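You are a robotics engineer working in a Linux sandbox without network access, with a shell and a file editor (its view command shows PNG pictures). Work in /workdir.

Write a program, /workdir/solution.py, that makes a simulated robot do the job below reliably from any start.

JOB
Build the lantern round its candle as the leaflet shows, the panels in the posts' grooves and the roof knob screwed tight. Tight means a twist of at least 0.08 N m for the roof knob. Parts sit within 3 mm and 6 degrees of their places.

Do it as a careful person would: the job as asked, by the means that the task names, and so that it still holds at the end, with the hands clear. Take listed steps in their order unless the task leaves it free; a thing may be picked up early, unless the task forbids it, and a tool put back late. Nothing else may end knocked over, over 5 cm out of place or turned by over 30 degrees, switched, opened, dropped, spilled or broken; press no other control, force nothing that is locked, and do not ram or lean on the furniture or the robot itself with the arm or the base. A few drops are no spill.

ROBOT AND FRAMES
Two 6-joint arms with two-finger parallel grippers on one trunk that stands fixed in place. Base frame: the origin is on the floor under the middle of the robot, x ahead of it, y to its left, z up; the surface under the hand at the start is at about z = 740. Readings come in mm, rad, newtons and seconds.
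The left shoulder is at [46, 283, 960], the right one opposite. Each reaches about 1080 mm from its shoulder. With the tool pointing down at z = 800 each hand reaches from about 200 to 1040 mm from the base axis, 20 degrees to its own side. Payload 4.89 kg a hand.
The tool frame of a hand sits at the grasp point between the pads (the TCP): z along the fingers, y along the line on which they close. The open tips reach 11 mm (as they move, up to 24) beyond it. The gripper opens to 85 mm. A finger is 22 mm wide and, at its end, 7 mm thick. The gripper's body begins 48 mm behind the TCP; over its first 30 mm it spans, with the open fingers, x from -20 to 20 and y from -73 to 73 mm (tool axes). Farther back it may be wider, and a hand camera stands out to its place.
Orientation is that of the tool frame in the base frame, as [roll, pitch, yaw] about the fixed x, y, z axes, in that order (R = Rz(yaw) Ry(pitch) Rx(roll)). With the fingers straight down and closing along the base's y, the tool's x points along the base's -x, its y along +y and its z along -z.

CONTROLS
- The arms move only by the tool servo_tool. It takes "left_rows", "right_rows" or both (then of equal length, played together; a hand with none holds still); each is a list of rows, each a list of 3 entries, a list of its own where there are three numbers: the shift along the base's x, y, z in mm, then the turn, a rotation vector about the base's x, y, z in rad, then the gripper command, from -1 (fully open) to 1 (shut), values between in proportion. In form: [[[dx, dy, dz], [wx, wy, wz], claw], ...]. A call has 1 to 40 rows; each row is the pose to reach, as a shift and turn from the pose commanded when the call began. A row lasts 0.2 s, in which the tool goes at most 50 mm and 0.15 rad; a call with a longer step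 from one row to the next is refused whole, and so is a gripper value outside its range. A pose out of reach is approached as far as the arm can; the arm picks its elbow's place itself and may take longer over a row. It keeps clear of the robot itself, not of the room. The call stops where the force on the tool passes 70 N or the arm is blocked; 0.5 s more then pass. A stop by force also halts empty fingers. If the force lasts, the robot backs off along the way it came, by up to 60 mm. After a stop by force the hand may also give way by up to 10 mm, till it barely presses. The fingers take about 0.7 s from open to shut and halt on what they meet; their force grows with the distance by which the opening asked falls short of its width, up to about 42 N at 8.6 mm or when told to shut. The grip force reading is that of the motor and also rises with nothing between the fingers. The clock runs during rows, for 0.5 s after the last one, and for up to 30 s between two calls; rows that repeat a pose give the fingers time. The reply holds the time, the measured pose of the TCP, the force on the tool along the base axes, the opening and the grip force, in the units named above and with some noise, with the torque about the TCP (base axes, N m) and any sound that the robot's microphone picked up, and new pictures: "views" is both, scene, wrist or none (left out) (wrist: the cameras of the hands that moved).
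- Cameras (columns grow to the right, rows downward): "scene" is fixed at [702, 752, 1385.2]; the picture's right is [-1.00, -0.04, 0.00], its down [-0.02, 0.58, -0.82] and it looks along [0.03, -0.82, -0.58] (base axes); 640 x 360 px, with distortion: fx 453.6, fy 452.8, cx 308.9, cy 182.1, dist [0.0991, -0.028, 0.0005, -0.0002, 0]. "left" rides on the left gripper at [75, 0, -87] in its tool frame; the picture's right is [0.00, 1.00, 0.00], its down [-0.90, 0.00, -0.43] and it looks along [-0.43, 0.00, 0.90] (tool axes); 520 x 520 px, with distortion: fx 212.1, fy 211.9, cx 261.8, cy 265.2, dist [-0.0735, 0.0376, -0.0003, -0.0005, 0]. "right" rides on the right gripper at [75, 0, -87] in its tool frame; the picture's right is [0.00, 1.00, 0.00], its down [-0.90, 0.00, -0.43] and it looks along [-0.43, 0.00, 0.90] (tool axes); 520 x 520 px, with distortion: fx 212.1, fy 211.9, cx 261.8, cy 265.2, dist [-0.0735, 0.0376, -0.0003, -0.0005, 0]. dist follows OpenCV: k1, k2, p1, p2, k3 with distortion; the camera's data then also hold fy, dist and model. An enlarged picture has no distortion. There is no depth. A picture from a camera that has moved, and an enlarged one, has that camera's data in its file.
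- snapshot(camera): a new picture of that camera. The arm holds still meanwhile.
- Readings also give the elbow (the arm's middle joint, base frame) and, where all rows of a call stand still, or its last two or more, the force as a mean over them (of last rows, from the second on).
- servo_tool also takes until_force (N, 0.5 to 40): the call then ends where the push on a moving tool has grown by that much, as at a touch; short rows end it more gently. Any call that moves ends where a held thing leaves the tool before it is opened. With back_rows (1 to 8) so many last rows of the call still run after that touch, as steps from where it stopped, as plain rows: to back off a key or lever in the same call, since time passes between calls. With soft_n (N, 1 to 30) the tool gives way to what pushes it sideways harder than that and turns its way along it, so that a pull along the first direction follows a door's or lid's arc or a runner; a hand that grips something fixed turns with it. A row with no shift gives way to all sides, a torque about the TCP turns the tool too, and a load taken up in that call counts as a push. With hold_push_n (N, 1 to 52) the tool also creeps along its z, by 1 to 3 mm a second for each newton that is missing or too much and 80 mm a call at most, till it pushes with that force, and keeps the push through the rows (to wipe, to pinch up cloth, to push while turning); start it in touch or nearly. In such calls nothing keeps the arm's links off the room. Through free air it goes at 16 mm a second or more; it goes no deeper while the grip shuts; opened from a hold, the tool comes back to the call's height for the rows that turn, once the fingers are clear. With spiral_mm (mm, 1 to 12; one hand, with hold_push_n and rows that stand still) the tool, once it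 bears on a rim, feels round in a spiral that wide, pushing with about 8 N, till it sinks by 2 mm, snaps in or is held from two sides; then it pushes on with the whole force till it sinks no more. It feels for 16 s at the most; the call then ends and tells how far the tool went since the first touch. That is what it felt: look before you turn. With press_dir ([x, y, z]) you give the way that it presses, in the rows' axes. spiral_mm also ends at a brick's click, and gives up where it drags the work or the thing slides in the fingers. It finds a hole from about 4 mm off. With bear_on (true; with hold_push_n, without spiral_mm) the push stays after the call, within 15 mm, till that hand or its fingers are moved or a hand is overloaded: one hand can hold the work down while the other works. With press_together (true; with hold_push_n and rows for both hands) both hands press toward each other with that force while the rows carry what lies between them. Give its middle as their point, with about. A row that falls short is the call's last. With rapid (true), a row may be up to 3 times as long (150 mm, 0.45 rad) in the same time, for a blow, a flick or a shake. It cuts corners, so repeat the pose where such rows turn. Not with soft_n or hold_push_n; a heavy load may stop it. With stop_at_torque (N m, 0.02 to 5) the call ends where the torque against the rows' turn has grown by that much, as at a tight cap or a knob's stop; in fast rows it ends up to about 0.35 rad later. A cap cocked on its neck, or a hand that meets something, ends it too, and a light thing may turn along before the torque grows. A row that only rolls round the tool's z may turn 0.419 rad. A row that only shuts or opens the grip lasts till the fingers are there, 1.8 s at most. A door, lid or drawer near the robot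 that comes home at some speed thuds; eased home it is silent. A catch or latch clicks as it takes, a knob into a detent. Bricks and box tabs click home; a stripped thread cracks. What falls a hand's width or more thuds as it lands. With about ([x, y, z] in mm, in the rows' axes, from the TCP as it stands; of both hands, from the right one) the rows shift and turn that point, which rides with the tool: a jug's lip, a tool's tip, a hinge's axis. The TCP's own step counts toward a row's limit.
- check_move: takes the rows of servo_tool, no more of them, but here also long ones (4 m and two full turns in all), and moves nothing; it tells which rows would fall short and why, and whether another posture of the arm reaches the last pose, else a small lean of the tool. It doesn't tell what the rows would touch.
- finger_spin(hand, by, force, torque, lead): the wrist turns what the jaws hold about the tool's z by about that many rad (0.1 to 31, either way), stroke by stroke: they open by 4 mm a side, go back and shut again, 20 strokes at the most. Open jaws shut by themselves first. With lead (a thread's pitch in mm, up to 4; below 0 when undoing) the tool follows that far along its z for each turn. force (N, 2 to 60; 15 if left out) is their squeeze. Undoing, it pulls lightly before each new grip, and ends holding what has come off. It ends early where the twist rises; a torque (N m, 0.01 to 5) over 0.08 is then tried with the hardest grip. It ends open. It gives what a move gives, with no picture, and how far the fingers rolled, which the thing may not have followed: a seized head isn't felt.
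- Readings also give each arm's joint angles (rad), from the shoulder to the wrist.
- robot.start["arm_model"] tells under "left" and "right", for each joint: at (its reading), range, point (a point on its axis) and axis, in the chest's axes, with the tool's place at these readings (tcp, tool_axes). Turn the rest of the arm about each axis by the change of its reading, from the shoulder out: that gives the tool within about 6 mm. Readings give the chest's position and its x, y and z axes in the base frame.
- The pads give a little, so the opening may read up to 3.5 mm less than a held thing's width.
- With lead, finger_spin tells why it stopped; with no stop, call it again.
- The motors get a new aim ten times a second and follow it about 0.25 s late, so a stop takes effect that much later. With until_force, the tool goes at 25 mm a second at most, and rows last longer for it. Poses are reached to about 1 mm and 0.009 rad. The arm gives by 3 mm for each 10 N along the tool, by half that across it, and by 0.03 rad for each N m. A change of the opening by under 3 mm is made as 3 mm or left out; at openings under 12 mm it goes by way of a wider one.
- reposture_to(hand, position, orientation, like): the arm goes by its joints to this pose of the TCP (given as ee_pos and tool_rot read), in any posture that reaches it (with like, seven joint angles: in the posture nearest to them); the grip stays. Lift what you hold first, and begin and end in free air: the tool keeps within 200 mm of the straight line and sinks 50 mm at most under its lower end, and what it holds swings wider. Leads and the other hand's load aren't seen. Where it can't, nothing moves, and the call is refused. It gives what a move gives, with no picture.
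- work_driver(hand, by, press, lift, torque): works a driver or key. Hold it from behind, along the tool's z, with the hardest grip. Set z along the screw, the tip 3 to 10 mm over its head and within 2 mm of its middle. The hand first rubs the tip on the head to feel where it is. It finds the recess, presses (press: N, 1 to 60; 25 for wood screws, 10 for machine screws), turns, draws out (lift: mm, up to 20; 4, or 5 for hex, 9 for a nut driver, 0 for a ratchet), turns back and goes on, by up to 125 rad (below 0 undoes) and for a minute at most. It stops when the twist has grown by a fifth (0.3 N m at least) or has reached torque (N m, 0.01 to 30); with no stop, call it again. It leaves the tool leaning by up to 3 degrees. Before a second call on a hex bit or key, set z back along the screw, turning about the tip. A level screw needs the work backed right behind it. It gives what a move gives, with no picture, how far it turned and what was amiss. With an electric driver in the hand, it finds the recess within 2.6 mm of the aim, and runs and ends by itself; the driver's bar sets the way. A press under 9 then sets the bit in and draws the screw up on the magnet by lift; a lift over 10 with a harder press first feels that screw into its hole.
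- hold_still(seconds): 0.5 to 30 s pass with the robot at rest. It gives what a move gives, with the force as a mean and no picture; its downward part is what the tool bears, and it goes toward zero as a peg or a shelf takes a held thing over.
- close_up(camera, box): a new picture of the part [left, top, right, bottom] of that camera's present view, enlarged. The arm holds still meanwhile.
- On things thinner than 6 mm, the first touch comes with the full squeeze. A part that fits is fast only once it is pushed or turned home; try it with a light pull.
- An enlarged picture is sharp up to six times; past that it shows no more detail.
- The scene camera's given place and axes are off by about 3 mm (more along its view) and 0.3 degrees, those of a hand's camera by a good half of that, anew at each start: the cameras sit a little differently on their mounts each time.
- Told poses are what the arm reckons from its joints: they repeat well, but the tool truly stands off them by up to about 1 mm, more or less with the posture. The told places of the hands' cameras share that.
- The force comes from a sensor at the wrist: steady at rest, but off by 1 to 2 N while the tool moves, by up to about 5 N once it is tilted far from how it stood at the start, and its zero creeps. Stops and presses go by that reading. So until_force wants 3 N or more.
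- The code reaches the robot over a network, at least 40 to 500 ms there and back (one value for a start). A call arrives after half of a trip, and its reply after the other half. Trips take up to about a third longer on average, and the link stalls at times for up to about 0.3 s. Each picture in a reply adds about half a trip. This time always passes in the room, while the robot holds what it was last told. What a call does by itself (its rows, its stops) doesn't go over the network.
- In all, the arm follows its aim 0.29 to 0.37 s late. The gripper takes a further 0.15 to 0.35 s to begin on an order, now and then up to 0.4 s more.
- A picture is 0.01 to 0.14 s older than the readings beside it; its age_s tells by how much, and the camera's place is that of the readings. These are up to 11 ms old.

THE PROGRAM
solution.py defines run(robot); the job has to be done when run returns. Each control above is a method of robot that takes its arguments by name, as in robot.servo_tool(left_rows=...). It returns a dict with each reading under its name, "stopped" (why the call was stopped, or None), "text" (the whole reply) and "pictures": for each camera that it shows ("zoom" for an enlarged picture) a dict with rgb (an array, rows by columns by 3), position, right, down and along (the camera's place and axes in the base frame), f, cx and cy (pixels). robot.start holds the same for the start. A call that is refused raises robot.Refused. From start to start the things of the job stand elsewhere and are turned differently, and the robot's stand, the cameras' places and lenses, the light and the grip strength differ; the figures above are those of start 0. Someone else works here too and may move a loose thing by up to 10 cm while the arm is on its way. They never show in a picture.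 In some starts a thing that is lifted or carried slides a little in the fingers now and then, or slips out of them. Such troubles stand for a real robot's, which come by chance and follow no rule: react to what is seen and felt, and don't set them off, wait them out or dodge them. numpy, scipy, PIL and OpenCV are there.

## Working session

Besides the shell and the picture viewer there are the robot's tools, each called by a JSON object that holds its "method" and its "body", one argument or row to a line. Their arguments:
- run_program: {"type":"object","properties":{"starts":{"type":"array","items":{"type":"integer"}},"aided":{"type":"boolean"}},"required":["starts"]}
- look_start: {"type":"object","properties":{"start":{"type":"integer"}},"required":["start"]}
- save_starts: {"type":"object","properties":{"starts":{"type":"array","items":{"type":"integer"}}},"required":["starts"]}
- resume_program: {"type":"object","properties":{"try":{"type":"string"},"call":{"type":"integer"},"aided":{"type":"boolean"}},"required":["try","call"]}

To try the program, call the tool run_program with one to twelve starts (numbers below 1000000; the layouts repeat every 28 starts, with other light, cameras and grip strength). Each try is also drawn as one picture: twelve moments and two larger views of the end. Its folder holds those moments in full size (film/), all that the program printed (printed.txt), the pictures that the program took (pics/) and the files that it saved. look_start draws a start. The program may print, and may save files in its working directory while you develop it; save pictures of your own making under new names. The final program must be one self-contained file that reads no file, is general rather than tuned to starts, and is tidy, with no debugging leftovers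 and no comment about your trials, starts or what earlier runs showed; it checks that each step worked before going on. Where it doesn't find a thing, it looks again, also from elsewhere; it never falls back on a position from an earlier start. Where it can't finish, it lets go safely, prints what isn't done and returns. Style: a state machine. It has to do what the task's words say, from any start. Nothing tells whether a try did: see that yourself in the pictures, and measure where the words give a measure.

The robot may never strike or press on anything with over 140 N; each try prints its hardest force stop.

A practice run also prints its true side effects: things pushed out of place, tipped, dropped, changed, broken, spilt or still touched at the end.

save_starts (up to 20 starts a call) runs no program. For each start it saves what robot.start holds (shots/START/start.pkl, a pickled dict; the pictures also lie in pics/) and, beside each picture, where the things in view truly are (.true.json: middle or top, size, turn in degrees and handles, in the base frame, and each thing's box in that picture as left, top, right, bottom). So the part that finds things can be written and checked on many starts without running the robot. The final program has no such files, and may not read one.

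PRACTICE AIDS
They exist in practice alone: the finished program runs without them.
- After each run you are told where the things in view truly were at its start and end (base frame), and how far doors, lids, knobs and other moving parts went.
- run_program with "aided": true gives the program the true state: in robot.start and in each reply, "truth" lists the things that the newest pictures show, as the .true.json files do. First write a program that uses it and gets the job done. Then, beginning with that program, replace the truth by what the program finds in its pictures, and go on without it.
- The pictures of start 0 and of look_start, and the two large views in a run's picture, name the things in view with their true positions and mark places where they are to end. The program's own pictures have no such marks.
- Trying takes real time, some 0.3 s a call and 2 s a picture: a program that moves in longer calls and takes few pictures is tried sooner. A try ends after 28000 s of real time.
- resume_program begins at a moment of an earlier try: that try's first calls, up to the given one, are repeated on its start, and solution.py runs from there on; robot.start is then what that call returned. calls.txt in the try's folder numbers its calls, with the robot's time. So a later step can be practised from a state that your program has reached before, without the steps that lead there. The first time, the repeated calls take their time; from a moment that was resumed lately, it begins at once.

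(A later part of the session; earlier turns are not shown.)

```bash
cd /workdir; cat dev/dbg.py dev/lib.py dev/sim.py dev/build.sh dev/mont.py; tail -12 runs/015_start0/calls.txt | cut -c1-600
```

```text
# ---- development hooks ----
import pickle, time, traceback, sys
np.set_printoptions(precision=2,suppress=True,linewidth=200)
NPIC=[0]; NCALL=[0]; NOW=[0.0]; T0=time.time()
def fmt(T): return f'{place_of(T)} y{yaw_of(T)/DEG:.1f} t{(T[:2,2]/DEG).round(1)}'
def tp(T):
    y=T[:3,1]; yaw=math.atan2(-y[0],y[1]); R=pose(turn=-yaw*Z)@T
    return f'{place_of(T).round(1)} yaw {yaw/DEG:.0f} lean {math.atan2(R[0,2],-R[2,2])/DEG:.0f}'
def keep(v,name,width=85): pickle.dump((v.rgb.astype('u1'),v.camera,v.f,v.centre,v.tool,width),open(name+'.pkl','wb'))
class Counting:
    def __init__(s,robot): s.r=robot; s.start=robot.start; s.Refused=robot.Refused
    def __getattr__(s,name):
        def call(**k):
            NCALL[0]+=1; reply=getattr(s.r,name)(**k); NOW[0]=reply.get('time_s',NOW[0]); return reply
        return call
_read=Hand.read
def read(self,reply):
    _read(self,reply); self.force=vec(*reply[self.side+'_wrist_force']); self.torque=vec(*reply[self.side+'_ft_torque']); self.squeeze=reply[self.side+'_finger_force']
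    extra=[l for l in reply['text'].split('\n') if l and not l.startswith(('left_','right_','time_s','chest','left joints','right joints','stops so')) and 'changed by as much as was asked' not in l]
    if extra: print('      >>',NOW[0],extra)
Hand.read=read
LAST=[None]
def flush(bench):
    if LAST[0] is None: return
    v,n,width=LAST[0]; LAST[0]=None
    im=cv2.resize(v.rgb.astype('u1'),None,fx=1.5,fy=1.5,interpolation=cv2.INTER_CUBIC)
    for k,t in enumerate(bench.things):
        if not v.inside(v.project(carry(t.where,t.shape.skin))[0]).any(): continue
        for u,w in v.trace(t.shape,t.where,bench.shapes(t))[1]: cv2.circle(im,(int((1.5*u+.25)*16),int((1.5*w+.25)*16)),11,[(0,255,0),(0,255,255),(255,255,0),(255,0,255)][k%4],-1,cv2.LINE_AA,4)
    cv2.imwrite(f'v{n:03d}.jpg',im[...,::-1],[1,88])
    pickle.dump((v.rgb.astype('u1'),v.camera,v.f,v.centre,v.tool,width,[(t.kind.name,t.where) for t in bench.things]),open(f'v{n:03d}.pkl','wb'))
BENCH=[None]
_look=Hand.look
def look(self,*a,**k):
    flush(BENCH[0]); v=_look(self,*a,**k); NPIC[0]+=1; LAST[0]=v,NPIC[0],self.width; v.n=NPIC[0]; return v
Hand.look=look
_shift=Hand.shift
def shift(self,sh,turn=(0,0,0),step=40.0,**o):
    flush(BENCH[0]); _shift(self,sh,turn,step,**o)
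    if o and self.load is not None and sh[2]<0:
        b=BUILDER[0]; g=b.bench.goal(b.seat)
        print(f'      feel {-sh[2]:.1f} {"STOP" if self.stopped else "free"} rel {fmt(inverse(g)@self.load.where)} F{self.force} T{self.torque}')
    elif o and self.stopped: print('      stop',tp(self.tool),self.force)
Hand.shift=shift
_locate=locate
def locate(views,shape,guess,freedom,others=(),pivot=None):
    w,s=_locate(views,shape,guess,freedom,others,pivot)
    name=next((k.name for k in KIT+(BOARD,) if k.shape is shape),'top' if shape is POST_TOP else 'lantern').replace(' ','_'); c=carry(guess,shape.middle) if pivot is None else pivot
    print(f'    v{views[0].n:03d} {name} {s:.2f} n{freedom.shape[1]} d{carry(w@inverse(guess),c)-c} r{(turn_between(guess,w)/DEG).round(1)} at {fmt(w)}')
    return w,s
_cal=Bench.calibrate
def cal(self,hand):
    _cal(self,hand); d=inverse(CAMERA_MOUNT)@hand.mount; print('  calibrated',hand.side,place_of(d),turn_between(np.eye(4),d)/DEG,hand.offset,fmt(self.base.where))
Bench.calibrate=cal
BUILDER=[None]
def snapshot(b):
    B=b.bench; ix=lambda t: B.things.index(t) if t in B.things else None
    return dict(things=[(t.kind.name,t.where) for t in B.things],lost=[ix(t) for t in B.lost],board=B.board,seats=[ix(s.thing) for s in B.seats],
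        hands=[dict({k:v for k,v in vars(h).items() if k not in('robot','load','lens')},load=ix(h.load),lens=dict(h.lens,rgb=np.zeros((520,0)))) for h in B.hands],
        hand=b.hand and B.hands.index(b.hand),seat=b.seat and B.seats.index(b.seat),part=ix(b.part),
        rest={k:v for k,v in vars(b).items() if k not in('robot','bench','hand','seat','part') and not callable(v)},npic=NPIC[0],ncall=NCALL[0])
def restore(robot,d):
    hs=[]
    def init(self,robot,side):
        vars(self).update(d['hands'][side=='right']); self.robot=robot
    Hand.__init__=init
    b=Builder(robot); B=b.bench; kinds={k.name:k for k in KIT+(BOARD,)}
    B.things=[Thing(kinds[n],w) for n,w in d['things']]; th=lambda i: None if i is None else B.things[i]
    B.lost=[th(i) for i in d['lost']]; B.board=d['board']; B.room+=[(s,B.board) for s in SURROUNDINGS]
    for s,i in zip(B.seats,d['seats']): s.thing=th(i)
    for h in B.hands: h.load=th(h.load)
    b.hand=None if d['hand'] is None else B.hands[d['hand']]; b.seat=None if d['seat'] is None else B.seats[d['seat']]; b.part=th(d['part']); vars(b).update(d['rest'])
    NPIC[0]=d['npic']; NCALL[0]=d['ncall']
    return b
STATES=[n for n in ('begin','survey','choose','view_seat','sight','pick','bring','enter','lower','tighten','release','inspect','recover','finish','give_up','set_down') if hasattr(Builder,n)]
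SNAPS={}; STOP_AT=None; RESUME=None
def traced(name,f):
    def state(self):
        flush(self.bench); SNAPS[NCALL[0]]=dict(snapshot(self),state=name) if NCALL[0] not in SNAPS else SNAPS[NCALL[0]]
        if STOP_AT and STOP_AT(self,name): return None
        head=f'[{NCALL[0]} t{NOW[0]:.0f} r{time.time()-T0:.0f}] {name}'
        if name=='view_seat': print('='*20,self.part.kind.name,self.hand.side,tp(self.part.where@self.grip),'->',tp(self.bench.goal(self.seat)@self.grip))
        print(head); return f(self)
    state.__name__=name
    return state
for n in STATES: setattr(Builder,n,traced(n,getattr(Builder,n)))
import builtins
LOG=[]
def print(*a,**k):
    LOG.append(' '.join(map(str,a)))
    if LOG[-1].startswith(('Trouble','END','Not done','Traceback','The lantern')): builtins.print(LOG[-1][:1500])
def run(robot):
    robot=Counting(robot)
    b=restore(robot,RESUME) if RESUME else Builder(robot)
    if RESUME: b.begin=getattr(b,RESUME['state'])
    BUILDER[0]=b; BENCH[0]=b.bench
    try: b.run()
    except Exception: print(traceback.format_exc())
    flush(b.bench); pickle.dump(SNAPS,open('snaps.pkl','wb'))
    print('END',NCALL[0],'calls',NPIC[0],'pics',f't{NOW[0]:.0f} r{time.time()-T0:.0f}','built',len(b.bench.built))
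    open('log.txt','w').write('\n'.join(LOG)+'\n')
import sys,pickle,glob,time,os,json
exec(''.join(open(f).read() for f in sorted(glob.glob('/workdir/src/[a-z]_*.py'))))
np.set_printoptions(precision=2,suppress=True,linewidth=190)
def loadv(f,width=85):
    d=pickle.load(open(f,'rb'))
    if isinstance(d,dict): d=d['rgb'],camera_pose(d),d['f'],(d['cx'],d['cy']),camera_pose(d)@inverse(CAMERA_MOUNT)
    rgb,cam,fo,c,tool=d[:5]
    if len(d)>5: width=d[5]
    return View(dict(rgb=rgb,f=fo,cx=c[0],cy=c[1]),tool,inverse(tool)@cam,[(gripper_shape(width),tool)])
def drawv(view,items,name,k=1.5):
    im=cv2.resize(view.rgb.astype('u1'),None,fx=k,fy=k,interpolation=cv2.INTER_CUBIC)
    for j,(sh,w) in enumerate(items):
        for u,v in view.trace(sh,w,[i for i in items if i[1] is not w])[1]: cv2.circle(im,(int((k*u+k/2-.5)*16),int((k*v+k/2-.5)*16)),12,[(0,255,0),(0,255,255),(255,255,0),(255,0,255)][j%4],-1,cv2.LINE_AA,4)
    cv2.imwrite(name,im[...,::-1])
def line(v,W,a,b,thr=6,tag=''):
    from scipy.ndimage import gaussian_filter1d as g1
    from scipy.signal import find_peaks
    a=vec(*a);b=vec(*b);L=np.linalg.norm(b-a);P=a+np.arange(0,L,.05)[:,None]*(b-a)/L
    val=lookup(cv2.GaussianBlur(v.image,(0,0),.8),v.project(carry(W,P))[0])
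    g=np.linalg.norm(g1(val,3,axis=0,order=1),axis=1)*20;k,_=find_peaks(g,prominence=thr);ax=np.argmax(abs(b-a))
    print(tag,'xyz'[ax],' '.join(f'{P[i,ax]:.2f}({g[i]:.0f})' for i in k))
def fmt(T): return f'{place_of(T)} yaw {yaw_of(T)/DEG:.2f} tilt {T[:2,2]/DEG}'
class FakeRobot:
    class Refused(Exception): pass
    def __init__(s,n): s.start=pickle.load(open(f'/workdir/shots/{n}/start.pkl','rb'))
NAMES={'lantern base':BASE,'top frame':FRAME,'lantern roof':ROOF,'candle dish':DISH,'pillar candle':CANDLE,'cupola dome':DOME,'roof knob':KNOB,'corner post':POST,'crossed panel':PANEL,'lantern work board':BOARD}
def true_things(n):
    th={}
    for c in ['scene','left','right']:
        for t in json.load(open(f'/workdir/shots/{n}/pics/000_{c}.true.json'))['things']:
            if t['name'] in NAMES: th[(t['name'],tuple(t['centre']))]=t
    fr=[t for t in th.values() if t['name']=='top frame'][0]['centre']; b=vec(fr[0]+57,fr[1]-192,0)
    out=[Thing(BOARD,pose(b+(10,0,749))),Thing(BASE,pose(b+(0,0,749)))]
    out+=[Thing(POST,pose(b+(x,y,753),w*DEG*Z)) for x,y,w in[(77,162,180),(77,228,-90),(143,162,-90),(143,228,0)]]
    out+=[Thing(PANEL,pose(b+(x,365,753),QUARTER*Z)) for x in(-5,45,95,145)]
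    for t in th.values():
        k=NAMES[t['name']]
        if k in(BOARD,BASE,POST,PANEL): continue
        w=pose((*t['centre'][:2],749),wrap(t['yaw']*DEG,QUARTER)*Z)
        if t['tilt']: w=pose(t['centre'],t['tilt']*DEG*Y)@pose(-8*Z)
        out.append(Thing(k,w))
    return out
from lib import *
class Kin(FakeRobot):
    def __init__(s,n):
        super().__init__(n); s.r=dict(s.start); s.calls=0; s.pics=0; s.b=None
    def servo_tool(s,until_force=None,**k):
        (key,rows),=k.items(); side=key[:-5]; s.calls+=1
        prev=np.zeros(6)
        for a,w,c in rows:
            cur=np.r_[a,w]; assert length((cur-prev)[:3])<=50 and length((cur-prev)[3:])<=.15; prev=cur
        a,w,c=rows[-1]; r=s.r; r['stopped']=None; a=vec(*a)
        h=[h for h in s.b.bench.hands if h.side==side][0]
        if until_force and h.load and a[2]<0 and s.b.height()+a[2]<0: a[2]=-s.b.height(); r['stopped']='touch'
        r[side+'_ee_pos']=r[side+'_ee_pos']+a
        r[side+'_tool_rot']=(Rotation.from_rotvec(w)*Rotation.from_euler('xyz',r[side+'_tool_rot'])).as_euler('xyz')
        r[side+'_grip_width']=s.b.part.kind.width if c==1 else (1-c)/2*85
        return dict(r)
    def finger_spin(s,**k): s.r['stopped']='tight'; s.r[k['hand']+'_grip_width']=36; return dict(s.r)
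class V: pass
def look(self,*a,**k):
    self.robot.pics+=1; v=V(); v.tool=self.tool; v.camera=self.tool@self.mount; return v
Hand.look=look
Bench.measure=Bench.measure_lantern=lambda *a,**k:True
Bench.measure_load=lambda *a,**k:None
Bench.search=lambda self,hand,view,sure: setattr(self,'things',self.things+[t for t in self.truth if t not in self.things and (t.where[1,3]>self.base.where[1,3]+60)==(hand.sign>0)])
def calibrate(self,hand):
    top=self.base.where@pose(30*Z)
    for yaw,lean in (0,-15),(0,15),(-90*hand.sign,0),(80*hand.sign,-30):
        self.face(hand,carry(top,square(82,0)),hand.aiming(tool_pose(Z,yaw*DEG,lean*DEG),place_of(top),300),BOARD_TOP+160,self.built)
        if VERB: print('   cal',hand.side,tp(hand.tool))
    hand.calibrated=True
Bench.calibrate=calibrate
def tp(T):
    y=T[:3,1]; yaw=math.atan2(-y[0],y[1]); R=pose(turn=-yaw*Z)@T
    return f'{place_of(T).round().astype(int)} yaw {yaw/DEG:.0f} lean {math.atan2(R[0,2],-R[2,2])/DEG:.0f}'
VERB=os.environ.get('V')
_route=route
def route(hand,goal,obs):
    t=time.time(); r=_route(hand,goal,obs)
    if VERB=='2': print('      route',hand.side,[(tp(a),round(float(b),1)) for a,b in r],f'{time.time()-t:.1f}s')
    return r
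def simulate(n):
    r=Kin(n); b=r.b=Builder(r); bench=b.bench; T=true_things(n)
    bench.truth=T+[Thing(POST_RACK,shifted(T[1].where,(110,195,0))),Thing(PANEL_RACK,shifted(T[1].where,(70,365,0)))]
    def fb():
        h=bench.hands[1]; bench.take_up(h); bench.travel(h,tool_pose((800,-200,1085)))
        bench.board=T[0].where; bench.seats[0].thing=T[1]; bench.things+=T[:2]; bench.room+=[(s,bench.board) for s in SURROUNDINGS]; bench.take_up(h)
    bench.find_board=fb
    state=b.begin; t0=time.time(); out=[]
    while state:
        name=state.__name__
        try: state=state()
        except Trouble as e: print(n,'TROUBLE in',name,b.part and b.part.kind.name,e); break
        if name=='choose' and state==b.view_seat:
            h=b.hand; a=b.part.where@b.grip; g=bench.goal(b.seat)@b.grip
            rk=risk(h,np.array([a,g]),bench.room+bench.shapes(b.part),b.part.kind.opening); sl=h.posture(np.array([a,g]))[0]
            out.append(f'{b.part.kind.name[:4]}:{h.side[0]}{rk.max():.0f}/{sl.min():.0f}')
            if VERB: print(b.part.kind.name,h.side,tp(a),'->',tp(g),rk,sl)
        if VERB and name in('view_seat','sight','survey'): print('   ',name,tp((b.hand or bench.hands[1]).tool))
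    print(n,f'{time.time()-t0:.0f}s calls {r.calls} pics {r.pics}',' '.join(out),flush=True)
for n in sys.argv[1:]: simulate(int(n))
#!/bin/bash
cd /workdir; cat src/[a-z]_*.py > solution.py; for f in "$@"; do cat dev/$f >> solution.py; done; python3 -m py_compile solution.py
import sys
from PIL import Image, ImageDraw
def mont(files,out,cols=3,size=None):
    ims=[Image.open(f).convert('RGB') for f in files]
    if size: ims=[i.resize((size,int(size*i.height/i.width)),Image.LANCZOS) for i in ims]
    w=max(i.width for i in ims);h=max(i.height for i in ims)
    W=Image.new('RGB',(w*min(cols,len(ims)),h*((len(ims)+cols-1)//cols)))
    for k,(i,f) in enumerate(zip(ims,files)):
        ImageDraw.Draw(i).text((3,3),f.split('/')[-1][:-4],fill=(0,255,0)); W.paste(i,((k%cols)*w,(k//cols)*h))
    W.save(out)
if __name__=='__main__':
    mont(sys.argv[4:],'/workdir/pics/'+sys.argv[1]+'.png',int(sys.argv[2]),int(sys.argv[3]) or None)
127 209.0 s close_up
128 213.1 s servo_tool
129 213.3 s close_up
130 215.4 s servo_tool
131 217.0 s servo_tool
132 217.2 s close_up
133 218.7 s servo_tool
134 222.1 s servo_tool
135 224.4 s servo_tool
136 226.0 s servo_tool
137 226.1 s close_up
138 228.2 s servo_tool
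```

View /workdir/runs/015_start0/film.png

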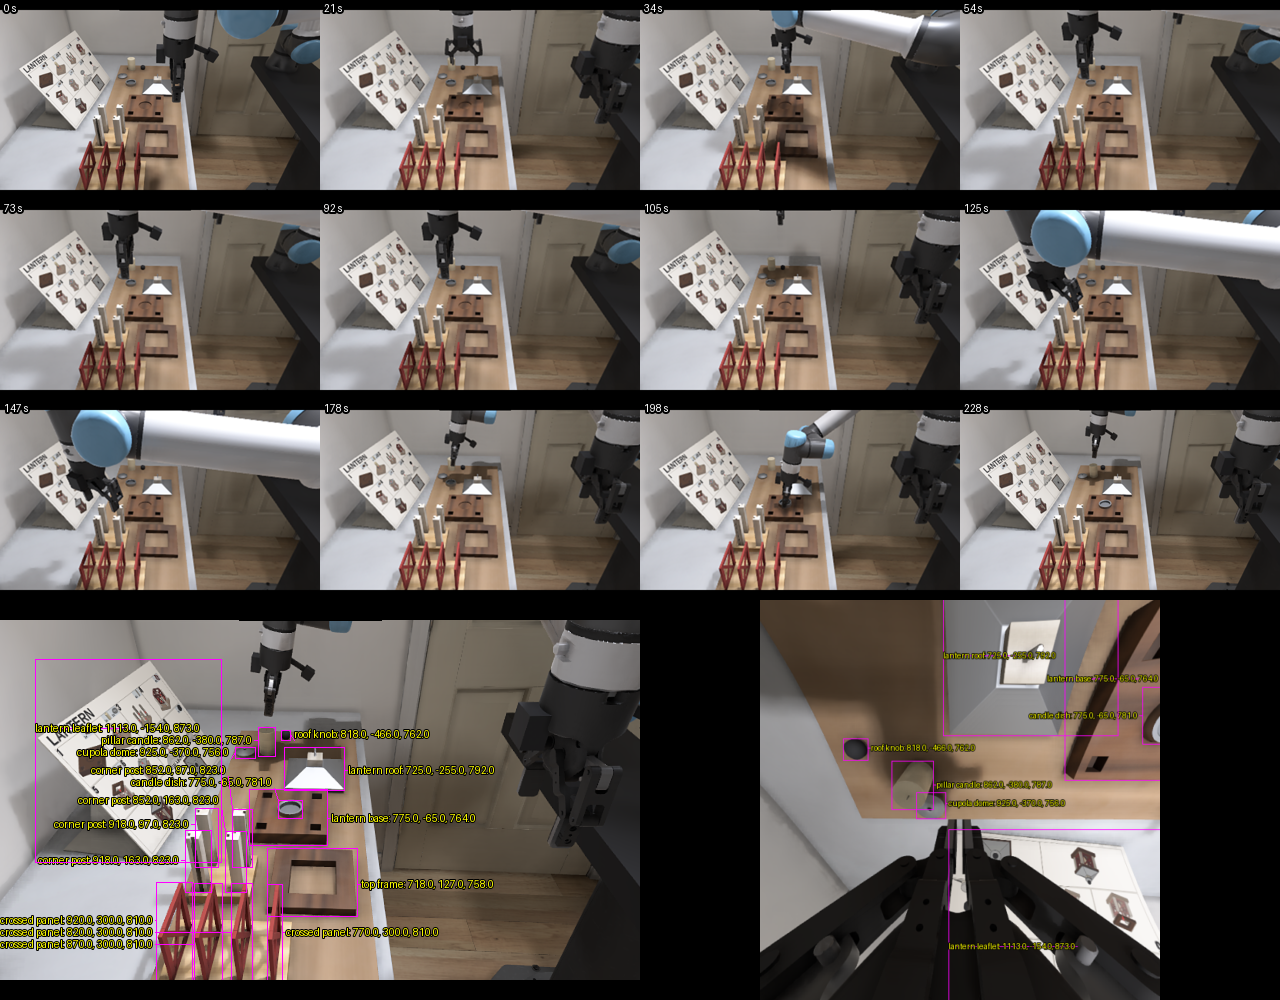

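```bash
cd /workdir; ls -ld --time-style=full-iso runs/* | awk '{print $7,$9}' | tail -22; for d in runs/013_start*; do ls -l --time-style=full-iso $d/*.pkl | awk '{print $7}' | sort | sed -n '1p;$p' | tr '\n' ' '; echo $d; done; cat runs/015_start0/printed.txt; head -60 runs/015_start0/log.txt | cut -c1-150
```

```text
06:13:25.851892533 runs/002_start1
06:16:58.911882965 runs/004_start12
06:17:45.419880876 runs/005_start12
06:22:28.795868150 runs/006_start0
06:29:24.795849468 runs/007_start6
06:38:40.203824525 runs/008_start6
06:46:40.179802970 runs/009_start4
06:59:13.139769155 runs/010_start1
07:05:07.779753229 runs/011_start6
07:08:01.191745441 runs/012_start6
07:18:07.395718217 runs/013_start10
07:17:46.839719140 runs/013_start13
07:17:46.003719178 runs/013_start24
07:17:47.655719104 runs/013_start25
07:18:07.867718196 runs/013_start3
07:17:50.879718959 runs/013_start37
07:18:08.131718184 runs/013_start43
07:18:08.243718179 runs/013_start5
07:46:47.707640960 runs/014_start0
07:59:39.563606297 runs/015_start0
07:17:55.327498540 07:18:01.585527239 runs/013_start10
07:17:28.422176723 07:17:40.395875754 runs/013_start13
07:17:28.223996695 07:17:38.739523092 runs/013_start24
07:17:30.155719890 07:17:41.658992924 runs/013_start25
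07:17:56.738851496 07:18:02.821881859 runs/013_start3
07:17:32.734341245 07:17:44.517857103 runs/013_start37
07:17:57.386148088 07:18:03.259330409 runs/013_start43
07:17:58.339718624 07:18:03.436706631 runs/013_start5
Trouble: the candle has left the fingers
END 138 calls 88 pics t228 r290 built 2
[0 t0 r0] begin
    v001 base 0.91 n4 d[ 0.03  1.71 -2.05] r[0.  0.  0.2] at [776.13 -67.99 746.95] y0.2 t[0. 0.]
    v001 base 0.58 n4 d[-2.15  3.47 -6.77] r[ 0.   0.  -0.1] at [699.95 113.77 742.23] y-0.1 t[0. 0.]
    v001 base 0.50 n4 d[ 0.02 -0.1   1.82] r[ 0.  0. -0.] at [702.12 118.2  750.82] y-0.0 t[0. 0.]
    v001 base 0.56 n4 d[-1.87  2.25 -1.41] r[ 0.   0.  -0.1] at [712.23 120.55 747.59] y-0.1 t[0. 0.]
    v001 base 0.60 n4 d[-2.24  3.46 -6.77] r[ 0.   0.  -0.2] at [711.86 113.76 742.23] y-0.2 t[0. 0.]
    v002 base 0.85 n4 d[ 0.09  1.04 -0.71] r[ 0.   0.  -0.2] at [776.22 -66.95 746.24] y-0.0 t[0. 0.]
    v001 work_board 0.92 n3 d[ 0.07 -0.42  0.  ] r[0.  0.  0.2] at [786.17 -66.12 749.  ] y0.0 t[0. 0.]
    v001 work_board 0.82 n3 d[ 0.11 -0.13  0.  ] r[0.  0.  0.2] at [ 786.21 -217.83  749.  ] y-0.0 t[0. 0.]
    v001 work_board 0.72 n3 d[ 0.13 -0.31  0.  ] r[0.  0.  0.2] at [ 786.23 -196.01  749.  ] y-0.0 t[0. 0.]
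    v001 work_board 0.81 n3 d[0.1  0.31 0.  ] r[0.  0.  0.2] at [ 786.2  -231.39  749.  ] y-0.0 t[0. 0.]
    v003 base 0.98 n4 d[ 0.02 -0.56 -2.3 ] r[0. 0. 0.] at [776.24 -67.51 746.7 ] y0.0 t[0. 0.]
    v004 base 1.00 n4 d[ 0.78 -1.14 -2.38] r[0.  0.  0.1] at [777.   -68.09 746.62] y0.0 t[0. 0.]
    v005 base 0.98 n4 d[ 0.13  2.6  -2.7 ] r[0. 0. 0.] at [776.35 -64.35 746.3 ] y0.0 t[0. 0.]
    v006 base 0.96 n4 d[-2.33  0.25 -2.34] r[ 0.  0. -0.] at [773.89 -66.7  746.66] y-0.0 t[0. 0.]
  calibrated right [ 1.64 -0.87 -2.37] [-0.06 -0.04 -0.04] [0.   0.   0.39] [775.07 -66.18 749.  ] y0.0 t[0. 0.]
[14 t27 r29] survey
    v007 base 0.98 n4 d[-1.02  1.35  0.67] r[ 0.   0.  -0.1] at [774.04 -64.83 749.67] y-0.1 t[0. 0.]
    v008 base 0.95 n4 d[-0.95  0.96 -0.32] r[ 0.   0.  -0.1] at [774.12 -65.22 748.68] y-0.1 t[0. 0.]
    v009 base 0.96 n4 d[0.63 2.29 0.63] r[ 0.   0.  -0.1] at [775.7  -63.89 749.63] y-0.1 t[0. 0.]
    v010 base 0.92 n4 d[-0.36  0.28  1.67] r[ 0.   0.  -0.1] at [774.7  -65.9  750.67] y-0.1 t[0. 0.]
  calibrated left [-0.09  0.44  0.99] [-0.09 -0.04  0.02] [-0.   -0.   -0.04] [775.35 -65.24 749.  ] y-0.1 t[0. 0.]
    v011 top_frame 0.96 n3 d[ 0.03 -0.69  0.  ] r[ 0.   0.  -0.2] at [716.96 126.51 749.  ] y-0.2 t[0. 0.]
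    v011 top_frame 0.68 n3 d[ 0.79 -1.18  0.  ] r[0.  0.  0.3] at [751.71 126.02 749.  ] y0.3 t[0. 0.]
    v011 top_frame 0.56 n3 d[-1.27 -0.97  0.  ] r[0.  0.  1.9] at [751.65 160.24 749.  ] y0.1 t[0. 0.]
    v011 top_frame 0.63 n3 d[-1.94 -1.09  0.  ] r[0.  0.  1.7] at [716.98 160.11 749.  ] y-0.1 t[0. 0.]
    v011 top_frame 0.59 n3 d[0.05 0.42 0.  ] r[0.  0.  1.7] at [716.97  91.62 749.  ] y-0.1 t[0. 0.]
    v012 top_frame 0.78 n3 d[0.81 0.65 0.  ] r[0.  0.  0.1] at [717.77 127.17 749.  ] y-0.1 t[0. 0.]
    v011 panel_rack 0.73 n3 d[1.04 1.13 0.  ] r[ 0.   0.  -0.3] at [737.96 110.34 749.  ] y89.7 t[0. 0.]
    v011 panel_rack 0.62 n3 d[ 1.1  -1.54  0.  ] r[ 0.   0.  -0.1] at [738.02 117.66 749.  ] y89.9 t[0. 0.]
    v011 panel_rack 0.66 n3 d[1.14 0.1  0.  ] r[0.  0.  1.6] at [738.06 143.3  749.  ] y89.8 t[0. 0.]
    v011 panel_rack 0.64 n3 d[-0.48 -0.9   0.  ] r[ 0.   0.  -0.2] at [850.44 332.3  749.  ] y89.8 t[0. 0.]
    v011 panel_rack 0.74 n3 d[-0.71  0.79  0.  ] r[ 0.   0.  -0.2] at [690.21 143.99 749.  ] y-0.2 t[0. 0.]
    v013 panel_rack 0.52 n3 d[ 0.12 -2.16  0.  ] r[0. 0. 0.] at [690.33 141.84 749.  ] y-0.2 t[0. 0.]
    v014 panel_rack 0.72 n3 d[ 0.17 -0.29  0.  ] r[0.  0.  0.1] at [738.12 110.05 749.  ] y89.8 t[0. 0.]
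    v015 panel_rack 0.46 n3 d[-0.15  1.    0.  ] r[0. 0. 0.] at [737.92 144.3  749.  ] y89.8 t[0. 0.]
    v011 post_rack 0.75 n3 d[-0.22 -0.32  0.  ] r[0.  0.  1.1] at [884.7  128.89 749.  ] y-0.2 t[0. 0.]
    v011 post_rack 0.91 n3 d[-2.37 -0.89  0.  ] r[0.  0.  1.6] at [728.55 138.31 749.  ] y0.3 t[0. 0.]
    v011 post_rack 0.00 n3 d[-0.  0.  0.] r[0. 0. 0.] at [738.92 139.2  749.  ] y-1.3 t[0. 0.]
    v011 post_rack 0.73 n3 d[0.01 1.12 0.  ] r[ 0.   0.  -1.1] at [804.93 292.33 749.  ] y0.1 t[0. 0.]
    v011 post_rack 0.66 n3 d[0.56 1.11 0.  ] r[0. 0. 1.] at [821.48 292.31 749.  ] y-0.3 t[0. 0.]
    v016 post_rack 0.79 n3 d[ 0.35 -0.34  0.  ] r[ 0.   0.  -0.4] at [728.9  137.97 749.  ] y-0.1 t[0. 0.]
    v011 roof 0.30 n3 d[ 0.62 -3.56  0.  ] r[ 0.  0. -1.] at [687.55 151.64 749.  ] y-0.1 t[0. 0.]
    v011 roof 0.58 n3 d[ 0.89 -0.13  0.  ] r[0.  0.  0.7] at [841.82 313.07 749.  ] y-0.2 t[0. 0.]
    v011 roof 0.42 n3 d[-0.72  0.96  0.  ] r[0.  0.  0.4] at [876.21 164.16 749.  ] y-0.5 t[0. 0.]
    v011 roof 0.38 n3 d[1.41 0.7  0.  ] r[0.  0.  0.4] at [838.34 163.91 749.  ] y-0.6 t[0. 0.]
    v011 roof 0.57 n3 d[-0.33  1.93  0.  ] r[ 0.  0. -1.] at [824.59 313.13 749.  ] y-0.0 t[0. 0.]
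    v017 panel 0.14 n3 d[-1.78  7.55  0.  ] r[ 0.   0.  -2.1] at [736.56 192.6  753.  ] y177.8 t[0. 0.]
    v018 panel 0.09 n3 d[2.06 1.65 0.  ] r[ 0.   0.  -1.7] at [740.25 136.7  753.  ] y178.1 t[0. 0.]
    v019 panel 0.17 n3 d[-4.37 -2.85  0.  ] r[ 0.   0.  -0.6] at [733.69  82.2  753.  ] y179.3 t[0. 0.]
    v020 panel 0.19 n3 d[-2.94 -2.05  0.  ] r[ 0.  0. -1.] at [734.98  33.   753.  ] y178.9 t[0. 0.]
    v011 panel 0.46 n3 d[-1.4   0.36  0.  ] r[0. 0. 2.] at [753.52  53.56 749.  ] y0.1 t[0. 0.]
    v011 panel 0.45 n3 d[-4.59  0.26  0.  ] r[0.  0.  1.9] at [766.34  53.46 749.  ] y-0.0 t[0. 0.]
    v011 panel 0.77 n3 d[ 1.86 -3.15  0.  ] r[ 0.   0.  -3.9] at [952.78  96.05 749.  ] y-17.3 t[0. 0.]
    v011 panel 0.78 n3 d[-1.36 -2.67  0.  ] r[ 0.  0. -4.] at [957.56  94.53 749.  ] y-17.4 t[0. 0.]
    v011 panel 0.87 n3 d[ 0.6 -0.7  0. ] r[ 0.  0. -0.] at [821.52 300.51 749.  ] y90.0 t[0. 0.]
    v021 panel 0.76 n3 d[0.31 0.49 0.  ] r[0. 0. 0.] at [821.83 301.   749.  ] y90.0 t[0. 0.]
    v022 panel 0.56 n3 d[-3.34  1.64  0.  ] r[0.  0.  0.3] at [954.23  96.17 749.  ] y-17.1 t[0. 0.]
    v023 panel 0.58 n3 d[0.56 0.41 0.  ] r[0.  0.  0.3] at [953.34  96.46 749.  ] y-17.1 t[0. 0.]
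    v011 panel 0.46 n3 d[-1.4   0.36  0.  ] r[0. 0. 2.] at [753.52  53.56 749.  ] y0.1 t[0. 0.]
```

```bash
cd /workdir; grep -h -i -n "spin\|twist\|rolled" runs/*/printed.txt | cut -c1-420 | head -20; cat dev/x6.py dev/x7.py | cut -c1-220
```

```text
36:      >> 211.2 ['fingers rolled: 12.008', 'strokes: 5']
41:      >> 263.8 ['fingers rolled: 12.008', 'strokes: 5']
46:      >> 316.1 ['fingers rolled: 12.008', 'strokes: 5']
51:      >> 368.2 ['fingers rolled: 12.008', 'strokes: 5']
def run(robot):
    L=Hand(robot,'left'); Hand.quiet=1
    log=[]
    L.move(tool_pose((720,150,1000),-40*DEG,15*DEG))
    def go(tag,shift,turn=(0,0,0),ws=(0,0,0),wt=(0,0,0)):
        s=vec(*shift);t=vec(*turn)
        L.play([(s+ws,t+wt),(s,t),(s,t)]); log.append((tag,s,t,L.told.copy(),L.joints.copy(),L.time))
    for i in range(4): go('wig',(0,0,0),wt=(0,0,1.5*DEG))
    for i in range(12): go('rx.1',(0,0,0),(.1*DEG,0,0),wt=(0,0,1.5*DEG))
    for i in range(12): go('rz.1',(0,0,0),(0,0,.1*DEG),wt=(0,0,1.5*DEG))
    for i in range(12): go('rz.1b',(0,0,0),(0,0,-.1*DEG),wt=(0,0,4*DEG*(-1)**i))
    for i in range(12): go('ry.1',(0,0,0),(0,.1*DEG,0),wt=(0,2*DEG,0))
    for i in range(12): go('x.1',(.1,0,0),ws=(0,0,2))
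    for i in range(12): go('y.1',(0,.1,0),ws=(0,0,6))
    pickle.dump(log,open('log.pkl','wb'))
def run(robot):
    L=Hand(robot,'left'); R=Hand(robot,'right')
    b=[vec(*t['centre']) for t in robot.start['truth'] if t['name']=='top frame'][0]+(67,-192,0); b[2]=749
    for H in (L,R): H.shift((0,0,1085-H.tool[2,3]))
    L.move(L.home)
    R.move(tool_pose((800,-200,1085))); keep(R.look(box((560,-700,749),(1030,300,749))),'first')
    for H in (L,R):
        H.move(tool_pose(b+(15,H.sign*235,336)))
        keep(H.look(box(b+(-205,H.sign*-10,0),b+(225,H.sign*480,0))),H.side)
        for k,(y0,y1) in enumerate([(-10,250),(220,480)]): keep(H.look(box(b+(-205,H.sign*y0,0),b+(225,H.sign*y1,0))),H.side+str(k))
```

```bash
cd /workdir; f=$(grep -l "fingers rolled" runs/*/printed.txt); echo $f; cat $f | cut -c1-260 | sed -n '25,70p'; grep -n "finger_spin" -B8 -A10 $(dirname $f)/solution.py | cut -c1-200 | tail -40
```

```text
runs/009_start4/printed.txt
at roof knob   t129.3 p[ 728.16 -364.54  775.22] r[ 0.09 -0.   -0.09] F[-0.6 -0.9  4. ] T[0.06 0.09 0.04] w49.6 g0.1 
shut           t131.4 p[ 728.26 -363.94  773.92] r[ 0.09 -0.06  0.03] F[0.2 0.4 0.3] T[-0.06  0.04  0.  ] w27.6 g29.1 
lifted         t135.0 p[ 727.96 -363.74  803.62] r[ 0.09 -0.06  0.03] F[ 0.2 -0.1 -0.5] T[0.03 0.03 0.  ] w27.6 g28.5 
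      >> 141.9 ['left hand out of reach, approached as far as the arm can: row 5 (row 5: the arm would meet the other arm; short by 12.0 mm and 0.07 rad)']
looker         t141.9 p[ 548.23  187.97 1013.22] r[-14.88 -14.86 -28.7 ] F[1.6 2.  0.9] T[-0.18  0.24 -0.14] w85.2 g0.0 
err [-1.4   1.77 -0.29] 0.7205871010110492 0.39424677964365273
err [-0.26 -0.02 -0.83] 0.7068285700820741 0.4083114632335987
down           t166.3 p[ 724.23 -256.06  855.99] r[ 0.09 -0.11  0.32] F[-0.4  0.4  1.4] T[-0.05 -0.05  0.01] w27.2 g29.2 stopped in row 7 : the force on the tool changed
   foot [-0.32  0.3  81.89]
pressed        t168.2 p[ 724.23 -255.96  855.99] r[ 0.09 -0.11  0.32] F[-1.   0.5  4.4] T[-0.1   0.02  0.  ] w27.2 g28.9 
   foot [-0.32  0.4  81.89]
      >> 211.2 ['fingers rolled: 12.008', 'strokes: 5']
spun           t211.2 p[ 723.46 -255.32  855.37] r[   0.17   -0.56 -147.  ] F[-0.2  0.8  0.3] T[-0.12 -0.01  0.  ] w41.2 g0.0 
   foot [ 4.47  3.84 81.27]
    TRUE lantern roof [724.0, -255.0, 792.0] -102.0 0 [749.0, 835.0]
    TRUE roof knob [724.0, -255.0, 842.0] -47.0 0 [829.0, 855.0]
      >> 263.8 ['fingers rolled: 12.008', 'strokes: 5']
spun           t263.8 p[ 723.71 -254.36  853.81] r[  -0.09   -0.75 -114.79] F[-0.4 -0.1  0.2] T[ 0.   -0.05  0.  ] w41.2 g0.1 
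   foot [ 3.15  5.59 79.69]
    TRUE lantern roof [725.0, -255.0, 792.0] -110.0 0 [749.0, 835.0]
    TRUE roof knob [725.0, -255.0, 841.0] -6.0 0 [828.0, 854.0]
      >> 316.1 ['fingers rolled: 12.008', 'strokes: 5']
spun           t316.1 p[ 723.16 -254.26  852.54] r[ -1.18  -0.54 -82.08] F[-0.7  0.5 -0.1] T[-0.07 -0.08  0.01] w39.2 g0.0 
   foot [ 0.49  5.32 78.4 ]
    TRUE lantern roof [724.0, -255.0, 792.0] -112.0 0 [749.0, 835.0]
    TRUE roof knob [724.0, -255.0, 839.0] 27.0 0 [826.0, 852.0]
      >> 368.2 ['fingers rolled: 12.008', 'strokes: 5']
spun           t368.2 p[ 723.15 -253.27  853.72] r[ -1.35  -0.02 -49.71] F[-0.8  0.3  0.6] T[-0.05 -0.1   0.  ] w39.2 g0.1 
   foot [-1.07  5.22 79.61]
    TRUE lantern roof [724.0, -254.0, 792.0] -177.0 0 [749.0, 835.0]
    TRUE roof knob [724.0, -254.0, 838.0] 61.0 0 [825.0, 851.0]
    TRUE corner post [852.0, 163.0, 823.0] -90.0 0 [753.0, 893.0]
    TRUE crossed panel [770.0, 300.0, 810.0] -90.0 0 [753.0, 868.0]
    TRUE corner post [852.0, 97.0, 823.0] -180.0 0 [753.0, 893.0]
    TRUE crossed panel [820.0, 300.0, 810.0] -90.0 0 [753.0, 868.0]
    TRUE corner post [918.0, 163.0, 823.0] 0.0 0 [753.0, 893.0]
    TRUE crossed panel [870.0, 300.0, 810.0] -90.0 0 [753.0, 868.0]
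    TRUE corner post [918.0, 97.0, 823.0] -90.0 0 [753.0, 893.0]
    TRUE crossed panel [920.0, 300.0, 810.0] -90.0 0 [753.0, 868.0]
    TRUE top frame [718.0, 129.0, 758.0] -90.0 0 [749.0, 767.0]
    TRUE lantern roof [724.0, -254.0, 792.0] -177.0 0 [749.0, 835.0]
    TRUE cupola dome [724.0, -254.0, 818.0] -158.0 0 [811.0, 825.0]
    TRUE roof knob [724.0, -254.0, 838.0] 61.0 0 [825.0, 851.0]
    TRUE lantern work board [785.0, -65.0, 754.0] -90.0 0 [740.0, 769.0]
595-                R.settle(shifted(R.tool,place_of(goal)-place_of(W)))
596-            R.shift((0,0,-35),step=2,until_force=5); show(R,'down'); print('   foot',place_of(R.tool@rel)-place_of(roof))
597-            if shape is DOME:
598-                R.jaws(w); R.shift((0,0,60)); v=R.look(carry(goal,box((-30,-30,-35),(30,30,20)))); keep(v,'dome_on'); R.shift((0,0,60))
599-            else:
600-                R.shift((0,0,0),rest=4,hold_push_n=5); show(R,'pressed'); print('   foot',place_of(R.tool@rel)-place_of(roof))
601-                v=R.look(carry(goal,box((-30,-30,-35),(30,30,20)))); keep(v,'knob_on')
602-                for k in range(4):
603:                    R.read(robot.finger_spin(hand='right',by=12,force=20,torque=0.12,lead=1.5)); show(R,'spun'); print('   foot',place_of(R.tool@rel)-place_of(roof))
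604-                    v=R.look(carry(goal,box((-30,-30,-35),(30,30,20)))); keep(v,'knob_spun')
605-                    truth(R,'roof')
606-                R.jaws(60); R.shift((0,0,80))
607-    v=R.look(carry(roof,ROOF.corners)); keep(v,'end')
608-    R.move(tool_pose((800,-100,1100),0,25*DEG)); v=R.look([(1000,-300,740),(1200,300,1000),(1000,300,740)]); keep(v,'leaflet')
609-    truth(R,'o')
```

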